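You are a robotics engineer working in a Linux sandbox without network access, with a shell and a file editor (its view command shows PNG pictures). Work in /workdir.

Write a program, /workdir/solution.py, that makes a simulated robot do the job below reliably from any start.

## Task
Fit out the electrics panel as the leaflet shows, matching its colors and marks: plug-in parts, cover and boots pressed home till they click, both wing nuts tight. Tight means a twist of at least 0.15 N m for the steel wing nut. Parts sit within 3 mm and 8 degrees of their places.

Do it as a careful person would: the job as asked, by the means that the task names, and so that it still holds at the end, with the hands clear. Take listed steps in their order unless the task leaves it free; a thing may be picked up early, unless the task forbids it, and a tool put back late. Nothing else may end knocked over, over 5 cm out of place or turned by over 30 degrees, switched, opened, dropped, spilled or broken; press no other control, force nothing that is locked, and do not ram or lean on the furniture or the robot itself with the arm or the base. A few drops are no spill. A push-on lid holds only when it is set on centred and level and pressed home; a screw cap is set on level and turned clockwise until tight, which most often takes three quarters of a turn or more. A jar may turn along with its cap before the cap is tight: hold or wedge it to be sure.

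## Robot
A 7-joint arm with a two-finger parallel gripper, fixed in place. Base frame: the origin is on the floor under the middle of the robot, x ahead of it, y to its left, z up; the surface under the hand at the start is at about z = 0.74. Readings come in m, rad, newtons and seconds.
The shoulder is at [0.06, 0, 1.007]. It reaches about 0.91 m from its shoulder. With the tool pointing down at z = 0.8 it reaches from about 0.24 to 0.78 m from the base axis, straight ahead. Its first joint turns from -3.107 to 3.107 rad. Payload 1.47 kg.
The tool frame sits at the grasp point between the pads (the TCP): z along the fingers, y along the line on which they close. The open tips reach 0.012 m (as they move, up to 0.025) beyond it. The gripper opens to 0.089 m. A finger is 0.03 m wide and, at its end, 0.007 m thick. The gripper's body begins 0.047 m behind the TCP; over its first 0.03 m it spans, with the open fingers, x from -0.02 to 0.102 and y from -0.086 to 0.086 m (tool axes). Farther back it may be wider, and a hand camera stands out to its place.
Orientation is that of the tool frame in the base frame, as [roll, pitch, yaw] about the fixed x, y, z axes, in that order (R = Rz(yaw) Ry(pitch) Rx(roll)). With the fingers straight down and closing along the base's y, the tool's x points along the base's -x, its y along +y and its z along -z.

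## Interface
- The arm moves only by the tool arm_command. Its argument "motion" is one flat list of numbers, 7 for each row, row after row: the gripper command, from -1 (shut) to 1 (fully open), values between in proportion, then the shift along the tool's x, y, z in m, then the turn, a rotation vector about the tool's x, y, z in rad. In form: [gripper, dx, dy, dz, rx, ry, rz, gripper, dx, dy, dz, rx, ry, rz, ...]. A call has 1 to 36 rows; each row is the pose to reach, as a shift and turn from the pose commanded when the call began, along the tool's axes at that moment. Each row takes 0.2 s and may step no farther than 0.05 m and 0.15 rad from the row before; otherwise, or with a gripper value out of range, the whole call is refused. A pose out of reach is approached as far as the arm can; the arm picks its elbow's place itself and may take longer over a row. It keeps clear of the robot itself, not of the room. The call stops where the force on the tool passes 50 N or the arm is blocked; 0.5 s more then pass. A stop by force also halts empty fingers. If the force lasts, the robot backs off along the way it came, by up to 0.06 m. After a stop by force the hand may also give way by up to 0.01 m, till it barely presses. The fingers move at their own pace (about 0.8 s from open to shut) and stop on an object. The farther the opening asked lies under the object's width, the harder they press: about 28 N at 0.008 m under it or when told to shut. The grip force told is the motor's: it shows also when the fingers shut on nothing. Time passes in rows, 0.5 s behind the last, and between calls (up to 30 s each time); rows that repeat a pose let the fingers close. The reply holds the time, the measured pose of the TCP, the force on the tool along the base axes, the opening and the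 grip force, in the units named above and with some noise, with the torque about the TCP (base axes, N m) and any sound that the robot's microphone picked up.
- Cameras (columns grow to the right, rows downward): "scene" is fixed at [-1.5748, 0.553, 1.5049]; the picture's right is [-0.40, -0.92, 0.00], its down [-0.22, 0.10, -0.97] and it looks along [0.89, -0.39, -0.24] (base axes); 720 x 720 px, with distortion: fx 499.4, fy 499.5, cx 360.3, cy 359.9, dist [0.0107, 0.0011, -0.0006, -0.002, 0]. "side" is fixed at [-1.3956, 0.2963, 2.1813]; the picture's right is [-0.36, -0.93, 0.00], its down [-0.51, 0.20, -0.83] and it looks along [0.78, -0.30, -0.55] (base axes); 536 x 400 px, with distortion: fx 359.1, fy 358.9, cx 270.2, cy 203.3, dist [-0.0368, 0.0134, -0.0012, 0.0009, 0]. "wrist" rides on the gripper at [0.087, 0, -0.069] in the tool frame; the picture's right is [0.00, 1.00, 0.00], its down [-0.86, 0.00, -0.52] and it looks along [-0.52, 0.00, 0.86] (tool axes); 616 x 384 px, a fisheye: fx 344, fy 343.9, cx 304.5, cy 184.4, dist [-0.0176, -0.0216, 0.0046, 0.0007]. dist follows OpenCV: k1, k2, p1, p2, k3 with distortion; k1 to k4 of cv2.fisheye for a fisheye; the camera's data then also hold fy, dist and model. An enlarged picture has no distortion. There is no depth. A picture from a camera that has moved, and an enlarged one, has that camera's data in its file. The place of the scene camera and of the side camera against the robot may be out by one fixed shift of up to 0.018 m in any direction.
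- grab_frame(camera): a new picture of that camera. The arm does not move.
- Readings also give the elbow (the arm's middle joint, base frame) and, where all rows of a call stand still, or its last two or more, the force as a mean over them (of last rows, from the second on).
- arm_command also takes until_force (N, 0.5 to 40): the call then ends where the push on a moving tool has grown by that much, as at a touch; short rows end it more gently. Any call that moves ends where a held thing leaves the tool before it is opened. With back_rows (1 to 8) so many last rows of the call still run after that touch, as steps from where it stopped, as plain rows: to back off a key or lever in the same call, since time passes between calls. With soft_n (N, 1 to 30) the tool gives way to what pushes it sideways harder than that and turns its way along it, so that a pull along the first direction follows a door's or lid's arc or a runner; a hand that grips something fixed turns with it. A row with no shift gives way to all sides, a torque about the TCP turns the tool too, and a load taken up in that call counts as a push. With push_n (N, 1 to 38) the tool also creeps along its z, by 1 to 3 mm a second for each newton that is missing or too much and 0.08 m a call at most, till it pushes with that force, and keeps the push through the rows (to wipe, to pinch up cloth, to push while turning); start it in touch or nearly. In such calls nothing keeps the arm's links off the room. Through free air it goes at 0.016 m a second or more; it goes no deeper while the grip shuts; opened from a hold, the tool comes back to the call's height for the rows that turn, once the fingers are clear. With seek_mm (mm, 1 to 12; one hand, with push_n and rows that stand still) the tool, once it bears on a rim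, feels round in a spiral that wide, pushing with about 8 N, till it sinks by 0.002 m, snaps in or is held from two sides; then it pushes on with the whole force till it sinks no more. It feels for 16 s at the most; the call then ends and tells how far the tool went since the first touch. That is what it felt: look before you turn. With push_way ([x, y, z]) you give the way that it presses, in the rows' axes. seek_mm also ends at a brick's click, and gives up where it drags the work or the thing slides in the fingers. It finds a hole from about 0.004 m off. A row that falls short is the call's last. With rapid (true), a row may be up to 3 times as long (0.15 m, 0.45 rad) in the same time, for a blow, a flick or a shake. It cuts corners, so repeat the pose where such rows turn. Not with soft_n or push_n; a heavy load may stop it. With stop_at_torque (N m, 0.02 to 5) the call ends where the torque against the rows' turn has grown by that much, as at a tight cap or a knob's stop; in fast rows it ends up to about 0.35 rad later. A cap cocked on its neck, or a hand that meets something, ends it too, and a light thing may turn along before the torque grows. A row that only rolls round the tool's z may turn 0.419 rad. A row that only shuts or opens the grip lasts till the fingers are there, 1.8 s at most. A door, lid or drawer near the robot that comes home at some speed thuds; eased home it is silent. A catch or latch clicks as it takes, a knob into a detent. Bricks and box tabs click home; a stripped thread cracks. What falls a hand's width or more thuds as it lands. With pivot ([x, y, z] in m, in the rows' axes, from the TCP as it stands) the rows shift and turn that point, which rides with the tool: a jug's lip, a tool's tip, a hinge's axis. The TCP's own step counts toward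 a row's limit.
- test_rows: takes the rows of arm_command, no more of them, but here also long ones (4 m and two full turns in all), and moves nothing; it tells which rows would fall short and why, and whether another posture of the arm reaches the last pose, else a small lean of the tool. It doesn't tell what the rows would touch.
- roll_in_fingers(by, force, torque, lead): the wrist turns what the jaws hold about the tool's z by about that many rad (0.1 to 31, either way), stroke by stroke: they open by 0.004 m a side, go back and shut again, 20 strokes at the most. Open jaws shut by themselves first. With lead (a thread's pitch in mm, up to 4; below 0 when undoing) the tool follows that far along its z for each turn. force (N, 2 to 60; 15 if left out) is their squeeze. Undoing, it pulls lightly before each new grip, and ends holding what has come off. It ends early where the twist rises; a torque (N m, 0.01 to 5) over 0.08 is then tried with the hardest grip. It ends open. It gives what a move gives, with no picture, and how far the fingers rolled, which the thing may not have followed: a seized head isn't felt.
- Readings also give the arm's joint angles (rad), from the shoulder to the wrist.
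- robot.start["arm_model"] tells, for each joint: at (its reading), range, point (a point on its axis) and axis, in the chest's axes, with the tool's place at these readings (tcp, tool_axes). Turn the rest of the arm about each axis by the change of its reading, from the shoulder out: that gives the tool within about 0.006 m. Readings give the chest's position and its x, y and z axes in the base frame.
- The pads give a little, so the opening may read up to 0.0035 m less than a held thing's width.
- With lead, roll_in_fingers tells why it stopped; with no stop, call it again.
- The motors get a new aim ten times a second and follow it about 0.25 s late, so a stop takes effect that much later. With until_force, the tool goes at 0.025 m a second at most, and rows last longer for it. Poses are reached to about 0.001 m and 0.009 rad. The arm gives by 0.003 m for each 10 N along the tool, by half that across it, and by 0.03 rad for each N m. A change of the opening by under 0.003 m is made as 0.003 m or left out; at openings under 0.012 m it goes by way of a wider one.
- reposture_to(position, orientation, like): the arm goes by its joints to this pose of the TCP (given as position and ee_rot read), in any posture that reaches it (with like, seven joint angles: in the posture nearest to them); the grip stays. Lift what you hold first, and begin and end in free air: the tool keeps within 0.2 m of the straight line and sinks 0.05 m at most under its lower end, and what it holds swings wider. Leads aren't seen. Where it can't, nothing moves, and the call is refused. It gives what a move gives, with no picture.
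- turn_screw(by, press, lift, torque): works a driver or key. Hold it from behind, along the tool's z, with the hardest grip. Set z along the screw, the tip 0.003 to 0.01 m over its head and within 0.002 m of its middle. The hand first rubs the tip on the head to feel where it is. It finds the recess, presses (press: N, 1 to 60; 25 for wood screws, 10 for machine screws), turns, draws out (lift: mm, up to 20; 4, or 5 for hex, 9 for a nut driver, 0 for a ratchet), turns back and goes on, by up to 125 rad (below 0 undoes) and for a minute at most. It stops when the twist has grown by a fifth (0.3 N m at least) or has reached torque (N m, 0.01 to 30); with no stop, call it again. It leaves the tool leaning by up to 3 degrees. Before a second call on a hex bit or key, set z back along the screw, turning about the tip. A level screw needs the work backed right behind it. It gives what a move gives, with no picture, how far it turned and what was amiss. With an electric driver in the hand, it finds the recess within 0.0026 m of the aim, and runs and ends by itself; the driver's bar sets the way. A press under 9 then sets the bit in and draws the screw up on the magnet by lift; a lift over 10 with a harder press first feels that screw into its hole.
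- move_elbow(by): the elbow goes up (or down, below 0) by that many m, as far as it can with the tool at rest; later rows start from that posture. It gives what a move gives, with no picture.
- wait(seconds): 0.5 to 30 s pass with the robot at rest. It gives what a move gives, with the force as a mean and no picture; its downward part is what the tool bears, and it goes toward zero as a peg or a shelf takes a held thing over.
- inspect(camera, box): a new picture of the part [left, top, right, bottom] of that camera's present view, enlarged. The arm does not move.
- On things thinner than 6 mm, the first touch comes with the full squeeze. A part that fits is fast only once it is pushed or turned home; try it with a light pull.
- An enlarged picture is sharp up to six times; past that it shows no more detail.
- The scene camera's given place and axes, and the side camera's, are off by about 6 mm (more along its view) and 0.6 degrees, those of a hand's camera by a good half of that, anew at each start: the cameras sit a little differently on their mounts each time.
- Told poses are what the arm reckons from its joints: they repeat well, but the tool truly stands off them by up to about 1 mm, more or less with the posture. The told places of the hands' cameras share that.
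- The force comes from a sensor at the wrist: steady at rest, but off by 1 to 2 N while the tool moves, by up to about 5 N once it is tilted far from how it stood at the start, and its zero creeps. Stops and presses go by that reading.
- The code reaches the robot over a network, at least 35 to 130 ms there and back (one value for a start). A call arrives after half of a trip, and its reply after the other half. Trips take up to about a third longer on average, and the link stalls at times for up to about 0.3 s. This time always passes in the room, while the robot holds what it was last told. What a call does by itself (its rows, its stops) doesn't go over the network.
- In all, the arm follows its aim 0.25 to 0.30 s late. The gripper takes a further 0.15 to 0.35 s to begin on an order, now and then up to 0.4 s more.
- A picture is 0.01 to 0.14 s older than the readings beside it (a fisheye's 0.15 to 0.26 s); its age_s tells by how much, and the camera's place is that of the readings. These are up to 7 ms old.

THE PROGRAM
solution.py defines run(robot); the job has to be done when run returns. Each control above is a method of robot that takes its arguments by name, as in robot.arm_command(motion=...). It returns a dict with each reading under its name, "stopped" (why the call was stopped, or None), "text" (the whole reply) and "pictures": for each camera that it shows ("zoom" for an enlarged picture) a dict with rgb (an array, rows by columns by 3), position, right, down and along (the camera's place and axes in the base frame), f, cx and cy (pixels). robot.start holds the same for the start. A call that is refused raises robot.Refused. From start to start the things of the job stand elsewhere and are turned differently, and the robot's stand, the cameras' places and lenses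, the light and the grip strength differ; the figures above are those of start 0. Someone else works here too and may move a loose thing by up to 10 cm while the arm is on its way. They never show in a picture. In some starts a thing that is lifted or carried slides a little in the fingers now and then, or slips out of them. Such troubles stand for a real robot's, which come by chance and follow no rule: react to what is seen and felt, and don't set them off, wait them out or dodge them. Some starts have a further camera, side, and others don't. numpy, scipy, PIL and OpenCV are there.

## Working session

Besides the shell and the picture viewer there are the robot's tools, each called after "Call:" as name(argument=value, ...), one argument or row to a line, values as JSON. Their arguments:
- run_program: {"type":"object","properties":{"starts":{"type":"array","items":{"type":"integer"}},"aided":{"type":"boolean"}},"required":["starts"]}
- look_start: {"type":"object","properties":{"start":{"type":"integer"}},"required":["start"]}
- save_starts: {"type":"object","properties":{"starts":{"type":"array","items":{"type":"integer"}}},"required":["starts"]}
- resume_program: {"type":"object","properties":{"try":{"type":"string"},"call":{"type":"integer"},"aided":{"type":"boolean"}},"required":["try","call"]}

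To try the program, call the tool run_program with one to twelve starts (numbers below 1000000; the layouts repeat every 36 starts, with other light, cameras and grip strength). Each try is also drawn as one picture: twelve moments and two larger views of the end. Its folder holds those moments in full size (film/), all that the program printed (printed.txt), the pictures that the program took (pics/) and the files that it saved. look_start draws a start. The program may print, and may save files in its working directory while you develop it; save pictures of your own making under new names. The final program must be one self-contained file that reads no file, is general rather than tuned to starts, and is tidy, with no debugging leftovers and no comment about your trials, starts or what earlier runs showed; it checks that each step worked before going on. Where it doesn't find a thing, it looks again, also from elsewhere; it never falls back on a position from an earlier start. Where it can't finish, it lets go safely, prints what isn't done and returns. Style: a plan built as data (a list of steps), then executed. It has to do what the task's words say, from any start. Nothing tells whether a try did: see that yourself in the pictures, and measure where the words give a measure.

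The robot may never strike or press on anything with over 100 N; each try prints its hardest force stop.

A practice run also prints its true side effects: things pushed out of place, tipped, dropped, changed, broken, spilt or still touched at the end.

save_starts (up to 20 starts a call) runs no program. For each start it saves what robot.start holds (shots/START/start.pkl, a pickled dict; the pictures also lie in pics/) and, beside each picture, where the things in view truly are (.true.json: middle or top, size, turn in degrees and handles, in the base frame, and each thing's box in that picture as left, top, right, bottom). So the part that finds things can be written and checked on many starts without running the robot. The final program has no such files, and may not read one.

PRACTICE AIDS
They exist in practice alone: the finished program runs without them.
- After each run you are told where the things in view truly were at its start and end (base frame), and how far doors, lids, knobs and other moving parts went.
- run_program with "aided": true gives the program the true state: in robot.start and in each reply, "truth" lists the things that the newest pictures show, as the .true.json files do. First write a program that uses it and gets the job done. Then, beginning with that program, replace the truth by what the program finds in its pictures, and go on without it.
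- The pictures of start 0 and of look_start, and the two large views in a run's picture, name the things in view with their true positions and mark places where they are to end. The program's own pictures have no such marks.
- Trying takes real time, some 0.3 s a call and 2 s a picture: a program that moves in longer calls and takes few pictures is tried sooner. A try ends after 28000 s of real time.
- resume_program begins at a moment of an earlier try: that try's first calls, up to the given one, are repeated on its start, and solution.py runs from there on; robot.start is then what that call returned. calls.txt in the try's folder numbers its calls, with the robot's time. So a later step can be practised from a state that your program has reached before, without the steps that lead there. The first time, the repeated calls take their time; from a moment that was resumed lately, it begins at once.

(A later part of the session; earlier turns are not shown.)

View /workdir/m.png

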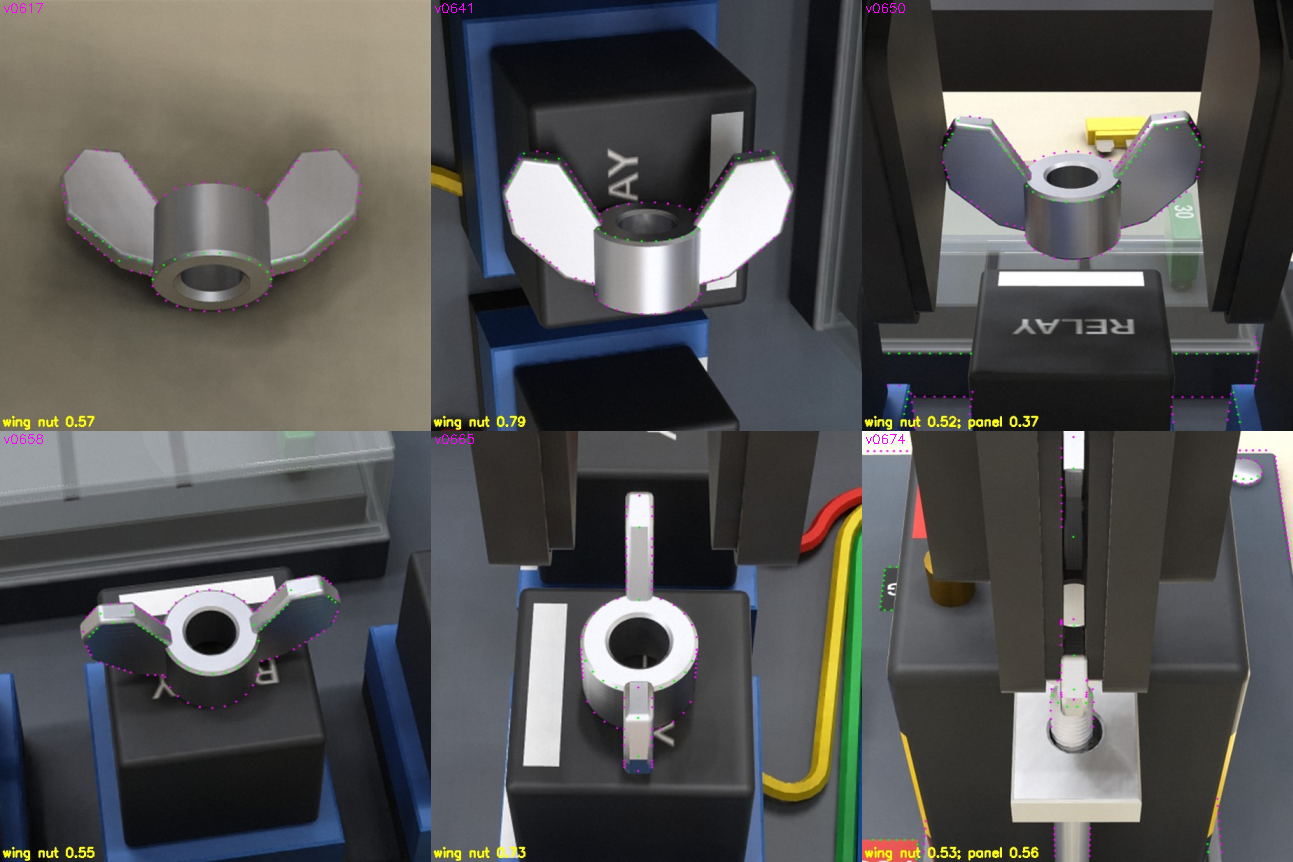

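```bash
cd /workdir && ls && wc -l src/*.py
```

```text
a.txt
build.py
c1.pkl
c2.pkl
cal1.pkl
dev.py
e1.py
lg.sh
lib0.py
m.png
m2.png
mk.py
mont.py
pics
runs
shots
solution.py
src
start0
t1.py
t10.py
t11.py
t12.py
t13.py
t14.py
t15.py
t16.py
t17.py
t18.py
t19.py
t2.py
t20.py
t21.py
t22.py
t23.py
t24.py
t3.py
t4.py
t5.py
t6.py
t7.py
t8.py
t9.py
tr.py
tri.py
x1.py
x2.py
xa.py
xr.py
  245 src/10_geom.py
  146 src/20_models.py
  107 src/25_kinds.py
  197 src/30_vision.py
   92 src/35_search.py
  214 src/40_arm.py
  228 src/50_bench.py
  171 src/55_planner.py
  181 src/60_hands.py
   90 src/70_plan.py
 1671 total
```

```bash
cd /workdir && cat src/10_geom.py src/20_models.py src/25_kinds.py
```

```text
import collections
import functools
import itertools

import cv2
import numpy as np
from scipy import ndimage
from scipy.spatial.transform import Rotation

X, Y, Z = np.eye(3)
DEG = np.pi / 180


# ---------------------------------------------------------------- geometry

def unit(v):
    v = np.asarray(v, float)
    return v / np.maximum(np.linalg.norm(v, axis=-1, keepdims=True), 1e-12)


def shift(*offset):
    T = np.eye(4)
    T[:3, 3] = np.ravel(offset)
    return T


def spin(rotvec):
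    T = np.eye(4)
    T[:3, :3] = cv2.Rodrigues(np.asarray(rotvec, float))[0]
    return T


def frame(x, z, origin=(0, 0, 0)):
    T = shift(origin)
    T[:3, :3] = np.column_stack([x, np.cross(z, x), z])
    return T


def inverse(T):
    out = np.eye(4)
    out[:3, :3] = T[:3, :3].T
    out[:3, 3] = -T[:3, :3].T @ T[:3, 3]
    return out


def carry(T, points):
    return np.asarray(points, float) @ T[:3, :3].T + T[:3, 3]


def rotvec(R):
    return Rotation.from_matrix(R[:3, :3]).as_rotvec()


def apart(A, B):
    """Distance and angle between two poses."""
    return np.linalg.norm(A[:3, 3] - B[:3, 3]), np.linalg.norm(rotvec(A[:3, :3].T @ B[:3, :3]))


def heading(v):
    return np.arctan2(v[1], v[0])


def level(angle):
    return np.array([np.cos(angle), np.sin(angle), 0.0])


def rectangle(x, y, length, width):
    return np.array([(-1, -1), (1, -1), (1, 1), (-1, 1)]) * (length / 2, width / 2) + (x, y)


def clearance(first, second, moves=np.zeros((1, 3)), horizon=4.0):
    """The least gap between two sets of boxes (centres, axes, half sizes) for each move of the first set."""
    (ca, Ra, ha), (cb, Rb, hb) = first, second
    ea, eb = ((np.abs(R) * h[:, None]).sum(2) for R, h in ((Ra, ha), (Rb, hb)))
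    middle, span = (moves.max(0) + moves.min(0)) / 2, np.ptp(moves, axis=0) / 2
    i, j = np.nonzero((np.abs(cb - ca[:, None] - middle) - ea[:, None] - eb - span < horizon).all(2))
    if not len(i):
        return np.full(len(moves), horizon)
    A, B = Ra[i].transpose(0, 2, 1), Rb[j].transpose(0, 2, 1)
    crossed = unit(np.cross(A[:, :, None], B[:, None]).reshape(-1, 9, 3) + 1e-9)
    axes = np.concatenate([A, B, crossed], 1)
    reach = (np.abs(axes @ Ra[i]) * ha[i, None]).sum(2) + (np.abs(axes @ Rb[j]) * hb[j, None]).sum(2)
    offset = (axes * (cb[j] - ca[i])[:, None]).sum(2)
    return np.minimum((np.abs(offset[..., None] - axes @ moves.T) - reach[..., None]).max(1).min(0), horizon)


def moved(boxes, T, margin=0.0):
    centres, axes, halves = boxes
    return carry(T, centres), T[:3, :3] @ axes, halves + margin


def joined(sets):
    return tuple(np.concatenate(column) for column in zip(*sets))


class Shape:
    """A rigid thing made of convex prisms: its edges, painted faces and bounding boxes."""

    def __init__(self, step):
        self.step = step
        self.edges, self.spots, self.solids, self.cases, self.corners = [], [], [], [], []

    def _line(self, at, a, b, side, face, radius=0.0, kind=0, inset=0.8):
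        length = np.linalg.norm(b - a)
        if length < 1.2:
            return
        inset = min(inset + radius * (kind == 0), length / 2)
        count = max(1, round((length - 2 * inset) / self.step))
        along = (b - a) / length
        for s in inset + (np.arange(count) + 0.5) / count * (length - 2 * inset):
            axes = [at[:3, :3] @ v for v in (along, side, face)]
            self.edges.append([*carry(at, a + along * s), *np.ravel(axes), radius, kind])

    def _paint(self, at, corners, normal, paint):
        if paint is None:
            return
        middle = corners.mean(0)
        area = np.linalg.norm(np.cross(corners, np.roll(corners, -1, 0)).sum(0)) / 2
        points = [middle] + [middle + 0.62 * (c - middle) for c in corners[::1 + len(corners) // 7]]
        for point in points:
            self.spots.append((carry(at, point), at[:3, :3] @ normal, area ** 0.7 / len(points), paint))

    def prism(self, outline, low, high, paint=None, bevel=0.0, at=np.eye(4), radius=0.0, seen=True):
        outline = np.column_stack([outline, np.zeros(len(outline))])
        following = np.roll(outline, -1, 0)
        sides = unit(np.cross(following - outline, Z))
        for a, b, side, before in zip(outline, following, sides, np.roll(sides, 1, 0)):
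            if not seen:
                break
            for z, face in ((high - bevel, Z), (low + bevel, -Z)):
                lift = z * Z - bevel * side
                self._line(at, a + lift, b + lift, side, face, bevel, inset=0.0 if radius else 0.8)
            if not radius:
                corner = a - bevel * (side + before) / (1 + side @ before)
                self._line(at, corner + low * Z, corner + high * Z, side, before, bevel)
            wall = np.array([a + low * Z, b + low * Z, b + high * Z, a + high * Z])
            self._paint(at, wall, side, paint)
        if radius and seen:
            for kind in (1, -1):
                middle = outline.mean(0)
                self._line(at, middle + (low + bevel) * Z, middle + (high - bevel) * Z, Z, Z, radius, kind)
        self._paint(at, outline + high * Z, Z, paint)
        self._paint(at, outline + low * Z, -Z, paint)
        normals = np.vstack([sides, Z, -Z]) @ at[:3, :3].T
        offsets = np.r_[(sides * outline).sum(1), high, -low] + normals @ at[:3, 3]
        self.solids.append(np.column_stack([normals, offsets - 0.45 * bevel - 0.05]))
        points = np.vstack([outline + low * Z, outline + high * Z])
        self.corners.append(carry(at, points))
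        least, most = points.min(0), points.max(0)
        self.cases.append((carry(at, (least + most) / 2), at[:3, :3], (most - least) / 2))
        return self

    def box(self, x, y, length, width, low, high, paint=None, **options):
        return self.prism(rectangle(x, y, length, width), low, high, paint, **options)

    def cylinder(self, x, y, radius, low, high, paint=None, **options):
        count = 24 if radius > 6 else 12
        angles = np.arange(count) * 2 * np.pi / count
        outline = np.column_stack([np.cos(angles), np.sin(angles)]) * radius * (1 + 3 / count ** 2) + (x, y)
        return self.prism(outline, low, high, paint, radius=radius, **options)

    def cap(self, height):
        """Gives the last prism a chamfered top, which takes room but shows no edges of its own."""
        centre, axes, halves = self.cases.pop()
        self.cases.append((centre + height / 2 * Z, axes, halves + height / 2 * Z))
        return self

    def mark(self, outline, z, paint=None, at=np.eye(4)):
        outline = np.column_stack([outline, np.full(len(outline), z)])
        for a, b in zip(outline, np.roll(outline, -1, 0)):
            self._line(at, a, b, Z, Z, inset=0.3)
        low, high = np.sort(carry(at, [outline.min(0) - 0.5, outline.max(0) + 0.5]), axis=0)
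        self.spots = [spot for spot in self.spots if (spot[0] < low).any() or (spot[0] > high).any()]
        self._paint(at, outline + 0.1 * Z, Z, paint)
        return self

    def patch(self, outline, z, paint, at=np.eye(4)):
        self._paint(at, np.column_stack([outline, np.full(len(outline), z)]), Z, paint)
        return self

    def dots(self, points, z, paint, weight):
        self.spots += [(np.array([x, y, z]), Z, weight, paint) for x, y in points]
        return self

    def done(self):
        self.planes = np.vstack(self.solids)
        self.first_plane = np.cumsum([0] + [len(s) for s in self.solids[:-1]])
        self.edges = np.array(self.edges).reshape(-1, 14)
        self.hull = np.vstack(self.corners)
        self.middle = (self.hull.min(0) + self.hull.max(0)) / 2
        self.radius = np.linalg.norm(self.hull - self.middle, axis=1).max()
        self.cases = tuple(np.array(column) for column in zip(*self.cases))
        self.spots = tuple(np.array(column) for column in zip(*self.spots))
        return self

    def contains(self, T, points):
        outside = carry(inverse(T), points) @ self.planes[:, :3].T - self.planes[:, 3]
        return (np.maximum.reduceat(outside, self.first_plane, axis=1) < 0).any(1)

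    def hides(self, T, points, eye):
        """Which points this shape, at pose T, hides from the eye."""
        back = inverse(T)
        normals, offsets = self.planes[:, :3], self.planes[:, 3]
        start = carry(back, points) @ normals.T - offsets
        end = normals @ carry(back, eye) - offsets
        with np.errstate(divide='ignore', invalid='ignore'):
            crossing = start / (start - end)
        enter = np.where(start > 0, np.where(end < 0, crossing, 2.0), 0.0)
        leave = np.where((start <= 0) & (end > 0), crossing, 1.0)
        enter = np.maximum.reduceat(enter, self.first_plane, axis=1)
        return (enter < np.minimum.reduceat(leave, self.first_plane, axis=1)).any(1)

    def unhidden(self, T, points, eye, others):
        free = ~self.hides(T, points, eye)
        middle = carry(T, self.middle)
        for shape, pose in others:
            centre = carry(pose, shape.middle)
            if np.linalg.norm(np.cross(centre - eye, unit(middle - eye))) < shape.radius + self.radius:
                free &= ~shape.hides(pose, points, eye)
        return free

    def faces(self, T, eye, others=()):
        """Painted points that the eye sees, with their weights and paints."""
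        point, normal, weight, paint = self.spots
        facing = (normal * unit(carry(inverse(T), eye) - point)).sum(1)
        keep = np.flatnonzero(facing > 0.2)
        keep = keep[self.unhidden(T, carry(T, point + 0.2 * normal)[keep], eye, others)]
        return carry(T, point[keep]), (weight * facing)[keep], paint[keep]

    def outline(self, T, eye, others=()):
        """Points and directions of the edges that the eye sees, and which of them are silhouette."""
        edges = self.edges
        point, along, side, face = (edges[:, i:i + 3] for i in (0, 3, 6, 9))
        radius, kind = edges[:, 12:13], edges[:, 13]
        sight = unit(carry(inverse(T), eye) - point)
        front, top = (side * sight).sum(1) > 0.06, (face * sight).sum(1) > 0.06
        outward = unit(np.cross(along, sight))
        outward *= np.where(kind != 0, kind, np.sign((outward * (side + face)).sum(1)))[:, None]
        crease = front & top & (kind == 0)
        outward[crease] = unit(side + face)[crease]
        keep = front | top | (kind != 0)
        point = (point + radius * outward)[keep]
        probe = carry(T, point + 0.15 * outward[keep] + 0.3 * sight[keep])
        free = self.unhidden(T, probe, eye, others)
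        return carry(T, point[free]), along[keep][free] @ T[:3, :3].T, ~crease[keep][free]


# ---------------------------------------------------------------- the kit (mm)

DECK, RACK_TOP, ROD_TOP, CHAMFER = 26.0, 15.0, 111.0, 0.9
ALONG_X, ALONG_Y = frame(X, -Y), frame(Y, X)
RELAY_BLADES = ((8, 0, ALONG_Y), (0, 8.4, ALONG_X), (0, -8.4, ALONG_X), (-8.4, 0, ALONG_X))
FLASHER_BLADES = ((-8, 0, ALONG_Y), (2, 8.4, ALONG_X), (2, -8.4, ALONG_X))
FUSE_BLADES = ((4.6, 0, ALONG_X), (-4.6, 0, ALONG_X))
WING = np.array([(5.5, 1.5), (10.1, 2.9), (15.9, 8.3), (16.8, 13.1), (14.4, 16.8), (10.4, 16.2), (5.7, 9)])


def panel_shape():
    s, rim = Shape(2.0).box(-0.5, 3, 200, 308, 0, 6, bevel=0.8), DECK - CHAMFER
    for x, y in ((0, 95), (0, 143), (80, 25), (-85, 25), (70, -132), (-45, -143)):
        s.patch(rectangle(x, y, 30, 24), 6, 'slate')
    s.box(58, -59, 54, 84, 6, rim).cap(CHAMFER).mark(rectangle(58, -59, 7.5, 41.5), rim)
    for k, (blades, paint) in enumerate([(RELAY_BLADES, 'blue')] * 3 + [(FLASHER_BLADES, 'white')]):
        s.box(-6, 11 - 45 * k, 34, 34, 6, rim).cap(CHAMFER).mark(rectangle(-21.4, 11 - 45 * k, 2.5, 22), rim + 0.3)
        s.patch(rectangle(-6, 11 - 45 * k, 34, 40), rim, paint)
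        for x, y, way in blades:
            s.mark(rectangle(x - 6, y + 11 - 45 * k, *((7.5, 2.3) if way is ALONG_X else (2.3, 7.5))), rim)
    s.box(-62, -59.5, 27.7, 117, 17, rim).cap(CHAMFER).box(-62, -59.5, 36, 125, 6, 17, bevel=0.5)
    for k in range(6):
        s.mark(rectangle(-90.5, -12 - 19 * k, 16, 16), 6.1).mark(rectangle(-62, -12 - 19 * k, 15.5, 2.1), rim)
    for side in (1, -1):
        s.box(side * 58.5, 95, 3, 66, 6, 21.5).cylinder(side * 70, 95, 3, 6, ROD_TOP, bevel=1.0)
        s.mark(rectangle(side * 44, 50, 16, 16), 6.1)
        for y in (-140.7, 147):
            s.cylinder(-0.5 + side * 89, y, 5, 6, 8.5, bevel=1.2)
        for y in (63.5, 126.5):
            s.box(side * 43.5, y, 27, 3, 6, 21.5)
    return s.done()


def with_blades(s, blades, length, width):
    w, tip = width / 2, -length
    outline = np.array([(-w, 0), (-w, tip + 1.8), (1.4 - w, tip), (w - 1.4, tip), (w, tip + 1.8), (w, 0)])
    for x, y, way in blades:
        s.prism(outline, -0.42, 0.42, 'metal', at=shift(x, y, 0) @ way)
    return s.done()


def relay_shape():
    s = Shape(1.5).box(0, 0, 27.9, 27.9, 0, 25, 'black', bevel=1.0).mark(rectangle(-10, 0, 4, 22.2), 25.2, 'white')
    return with_blades(s, RELAY_BLADES, 11, 6.4)


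def flasher_shape():
    s = Shape(1.5).cylinder(0, 0, 15, 0, 30, 'orange', bevel=1.2).mark(rectangle(-8.7, 0, 4, 16), 30.2, 'black')
    return with_blades(s, FLASHER_BLADES, 11, 6.4)


def fuse_shape(colour):
    s = Shape(1.0).box(0, 0, 18.95, 5.06, 3, 12.3, colour, bevel=0.4).box(0, 0, 14.4, 4.2, 0, 3, colour)
    return with_blades(s, FUSE_BLADES, 6.6, 5.3)


def nut_shape():
    s = Shape(1.0).cylinder(0, 0, 6.5, 0, 9, 'metal', bevel=0.3)
    for angle in (0, np.pi):
        s.prism(WING, -1.45, 1.45, 'metal', at=spin(angle * Z) @ ALONG_X)
    return s.done()


def ignition_shape():
    letters = np.array([(2.5, 25), (-2.5, 25), (-2.7, 20.6), (3.4, 20), (3.2, 7.7), (0.5, 10.5), (3.5, 2.2), (3.5, -2.8),
                        (-2.5, -9.4), (-0.8, -14.4)])
    s = Shape(2.5).box(0, 0, 50, 78, 0, 20, 'blue', bevel=1.5).box(0, 0, 6, 40, -8, 0, seen=False)
    return s.dots(letters, 20, 'white', 7).dots(-letters, 20, 'blue', 7).done()


def battery_shape():
    s = Shape(2.5).box(0, 0, 111.6, 57.6, 0, 85, 'black', bevel=2.0)
    for side, paint in ((1, 'red'), (-1, None)):
        s.cylinder(side * 38, -18.8, 3.9, 85, 93, bevel=0.6).mark(rectangle(side * 19, -19, 15.2, 15.2), 85.1, paint)
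    return s.done()


def bar_shape():
    s = Shape(2.0).box(0, 0, 163.6, 17.8, 0, 6, 'metal')
    ring = 4.1 * np.array([level(a)[:2] for a in np.arange(12) * np.pi / 6])
    for side in (1, -1):
        s.mark(ring + (side * 70, 0), 6).mark(ring + (side * 70, 0), 0, at=spin(np.pi * X))
    return s.done()


def rack_shape():
    s = Shape(2.5).box(0, 0, 34, 184, 0, RACK_TOP - CHAMFER, 'white').cap(CHAMFER)
    for k in range(6):
        s.mark(rectangle(0, 30 * (k - 2.5), 15.5, 2.2), RACK_TOP - CHAMFER)
    return s.done()


def cradle_shape():
    s = Shape(2.5).box(0, 0, 40, 76, 0, 3, 'wood', bevel=0.3)
    for side in (1, -1):
        s.box(0, side * 31, 40, 10, 3, 13, 'wood', bevel=0.3)
    return s.done()


def rest_shape():
    s = Shape(3.0).box(0, 0, 100, 170, 0, 3, 'wood')
    return s.box(25, 0, 44, 80, 3, 12, seen=False).box(-41, 0, 10, 120, 3, 12, seen=False).done()


def leaflet_shape():
    s = Shape(8.0).box(148, 0, 296, 430, -2, 2, at=shift(-96, 0, 0) @ spin(-63.3 * DEG * Y), seen=False)
    return s.box(135, 0, 270, 430, -2, 2, at=shift(96, 0, 0) @ spin(-102.5 * DEG * Y), seen=False).done()


def fingertip(gap):
    """How far the fingers reach beyond the tool centre point."""
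    return np.sqrt(55 ** 2 - (gap / 2 - 10) ** 2) - 30.7


@functools.lru_cache(maxsize=64)
def hand_shape(gap):
    s, tip = Shape(1.0), fingertip(gap)
    pad = np.array([(-13, 0), (13, 0), (15, 2), (15, 35.5), (13, 37.5), (-13, 37.5), (-15, 35.5), (-15, 2)])
    for side in (1, -1):
        s.prism(pad + (0, tip - 37.5), -1, 1, at=shift(0, side * (gap / 2 + 1), 0) @ ALONG_X)
        s.box(0, side * (gap / 2 + 4.6), 30, 5.2, tip - 38, tip)
        s.box(0, side * (gap / 2 + 10.6), 16.8, 6.8, tip - 45, tip - 11.5)
        s.box(0, side * (gap / 2 + 10), 31, 16, -50, tip - 38, seen=False)
        s.box(0, side * (gap / 2 + 31), 14, 32, -75, tip - 47, seen=False)
    for x, length, width, low, high in ((0, 42, 104, -80, -47), (0, 74, 100, -150, -80), (-40, 22, 36, -128, -80),
                                        (0, 86, 112, -180, -150), (0, 92, 92, -300, -180)):
        s.box(x, 0, length, width, low, high, seen=False)
    return s.done()


def camera_shape():
    at = shift(87, 0, -69) @ spin(-31.1 * DEG * Y)
    return Shape(9.0).box(0, 0, 24, 24, -12, 12, at=at).box(-38, 0, 60, 10, -12, 2, at=at @ spin(-6 * DEG * Y)).done()


@functools.lru_cache(maxsize=64)
def hand_boxes(gap):
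    """Boxes round the hand and its camera, with room to spare behind the fingers."""
    centres, axes, halves = joined([hand_shape(gap).cases, CAMERA.cases])
    return centres, axes, halves + 2.5 * (centres[:, 2:] < -45)


PANEL, CAMERA = panel_shape(), camera_shape()
SOCKET_ROW = Shape(9.0).box(-6, -56.5, 34, 169, 12, DECK).done()


class Grip:
    """One way for the jaws to stand to a part, with the shifts at which the pads still cover it well."""

    def __init__(self, shape, face, size, width, share, turn):
        self.shape, self.size, self.width, self.share, self.turn = shape, size, width, share, turn
        self.tips = face @ spin(turn * Y)
        self.base = self.tips @ shift(0, 0, -fingertip(width))

    def shifts(self):
        """Shifts of the tool along its own axes, and how poor the hold is at each."""
        grid = np.array([(x, 0, z) for x in np.arange(-18, 19, 1.5) for z in np.arange(-6, 22)])
        steps = np.linspace(-1, 1, 9)
        patch = carry(spin(-self.turn * Y), [(u * self.size[0], 0, v * self.size[1]) for u in steps for v in steps])
        x, z = grid[:, :1], grid[:, 2:]
        covered = ((np.abs(patch[:, 0] - x) < 14.5) & (np.abs(patch[:, 2] - z + 18.7) < 18.3)).mean(1)
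        hull = carry(inverse(self.tips), self.shape.hull)
        wide = hull[np.abs(hull[:, 1]) > self.width / 2 + 0.6]
        good = (covered >= self.share * covered.max()) & ~((np.abs(wide[:, 0] - x) < 16) & (wide[:, 2] < z + 1)).any(1)
        return grid[good], (2 * (1 - covered / covered.max()) + 0.01 * np.abs(grid).sum(1))[good]


def across(angles, width, length, low, high, lean=180, share=0.5, cost=0.0):
    """Holds on a part's sides: the pads are to cover this length, between these heights."""
    return [(frame(level(angle * DEG), -Z, (0, 0, (low + high) / 2)), (length / 2, (high - low) / 2), width,
             lean, share, cost) for angle in angles]


def endwise(angles, low, high, length, depth):
    """Holds from a part's top to its foot, good only for fetching it."""
    return [(frame(np.cross(side * Z, level(angle * DEG)), level(angle * DEG), (0, 0, (low + high) / 2)),
             (length / 2, depth / 2), high - low, 70, 0.7, 3.0) for angle in angles for side in (1, -1)]


def on_sides(count, among=None):
    return [spin(90 * DEG * X) @ spin(2 * np.pi * k / count * Z) for k in range(among or count)]


class Kind:
    """A sort of thing: its shape and chief paint, how it may lie and where the jaws may take it."""

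    def __init__(self, shape, paint, rests, holds=(), turns=1, guises=1, steady=1, firm=None, edge=3.5):
        self.shape, self.paint, self.holds, self.firm, self.edge = shape, paint, holds, firm, edge
        self.turns, self.guises, self.steady = turns, guises, steady
        self.rests = [shift(-carry(R, shape.middle) * (1, 1, 0) - carry(R, shape.hull)[:, 2].min() * Z) @ R
                      for R in rests]

    def grips(self):
        """All grips, with their costs and the tool's axes in the part's frame."""
        found = [(Grip(self.shape, face, size, width, share, turn * DEG), cost)
                 for face, size, width, lean, share, cost in self.holds
                 for turn in range(-170, 181, 10) if abs(turn) <= lean]
        grips, costs = zip(*found)
        return grips, np.array(costs), np.array([grip.base[:3, :3] for grip in grips])

    def twins(self, T):
        """The poses that are the same as this one."""
        return [T @ spin(2 * np.pi * k / self.turns * Z) for k in range(self.turns)]

    def lookalikes(self, T):
        """The poses that only marks and blades tell from this one."""
        return [T @ spin(2 * np.pi * k / self.guises * Z) for k in range(self.guises)]


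UPRIGHT, FLIPPED = [np.eye(4)], [spin(np.pi * X)]
OVER_X, OVER_Y, ALL_ROUND = (90, 270), (0, 180), range(0, 360, 15)


def fuse_kind(colour):
    holds = across(OVER_X, 18.95, 4.6, 3.3, 12) + across(OVER_Y, 5.06, 18, 3.3, 12) + endwise(OVER_X, -6.6, 12.3, 12, 2)
    return Kind(fuse_shape(colour), colour, on_sides(4, 2) + FLIPPED, holds, turns=2, firm=5.06)


def boot_kind(colour):
    return Kind(Shape(1.0).cylinder(0, 0, 8, 0, 15, colour, bevel=2.0).done(), colour, UPRIGHT + on_sides(1),
                across(ALL_ROUND, 16, 6, 3, 13, share=0.4), turns=24)


KINDS = {
    'panel': Kind(PANEL, 'slate', UPRIGHT),
    'leaflet': Kind(leaflet_shape(), 'white', UPRIGHT),
    'battery': Kind(battery_shape(), 'black', UPRIGHT, across(OVER_Y, 57.6, 30, 56, 82, lean=30, share=0.8), guises=2),
    'pad': Kind(Shape(2.5).box(0, 0, 111, 57, 0, 6, 'rust', bevel=1.0).done(), 'rust', UPRIGHT,
                across(OVER_Y, 57, 30, 0.5, 5.5, lean=20), turns=2),
    'squeezed pad': Kind(Shape(2.5).box(0, 0, 111, 55.2, 0, 6, 'rust', bevel=1.0).done(), 'rust', UPRIGHT),
    'bar': Kind(bar_shape(), 'metal', UPRIGHT, across(OVER_Y, 17.8, 30, 0.5, 5.5, lean=20), turns=2),
    'ignition unit': Kind(ignition_shape(), 'blue', [spin(18 * DEG * Y), spin(-18 * DEG * Y)] + UPRIGHT,
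                          across(OVER_X, 50, 30, 2, 18, lean=60) + across(OVER_Y, 78, 30, 2, 18), guises=2, steady=2),
    'cover': Kind(Shape(2.5).box(0, 0, 34, 123, 0, 23.4, 'clear', bevel=0.5).done(), 'clear', UPRIGHT,
                  across(OVER_X, 34, 30, 6, 22, lean=40), turns=2, edge=1.2),
    'flasher': Kind(flasher_shape(), 'orange', on_sides(12) + UPRIGHT + FLIPPED,
                    across(ALL_ROUND, 30, 8, 2, 28) + endwise(range(0, 360, 30), -11, 30, 20, 20), guises=18, steady=13),
    'relay': Kind(relay_shape(), 'black', on_sides(4) + UPRIGHT + FLIPPED,
                  across(OVER_X + OVER_Y, 27.9, 26, 1, 24) + endwise(OVER_X + OVER_Y, -11, 25, 20, 20), guises=4, steady=5),
    'wing nut': Kind(nut_shape(), 'metal', on_sides(1) + UPRIGHT,
                     across(OVER_X, 33.6, 5, 10, 16, share=0.95) + across(OVER_Y, 2.9, 28, 10, 16, lean=0)
                     + endwise(OVER_X, 0, 16.8, 26, 3), turns=2, firm=2.9),
    'red boot': boot_kind('red'),
    'black boot': boot_kind('black'),
    'rest': Kind(rest_shape(), 'wood', UPRIGHT, turns=2),
    'rack': Kind(rack_shape(), 'white', UPRIGHT, turns=2),
    'cradle': Kind(cradle_shape(), 'wood', UPRIGHT, turns=2),
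    **{f'{colour} fuse': fuse_kind(colour) for colour in ('green', 'red', 'yellow', 'beige', 'blue', 'white')},
}
```

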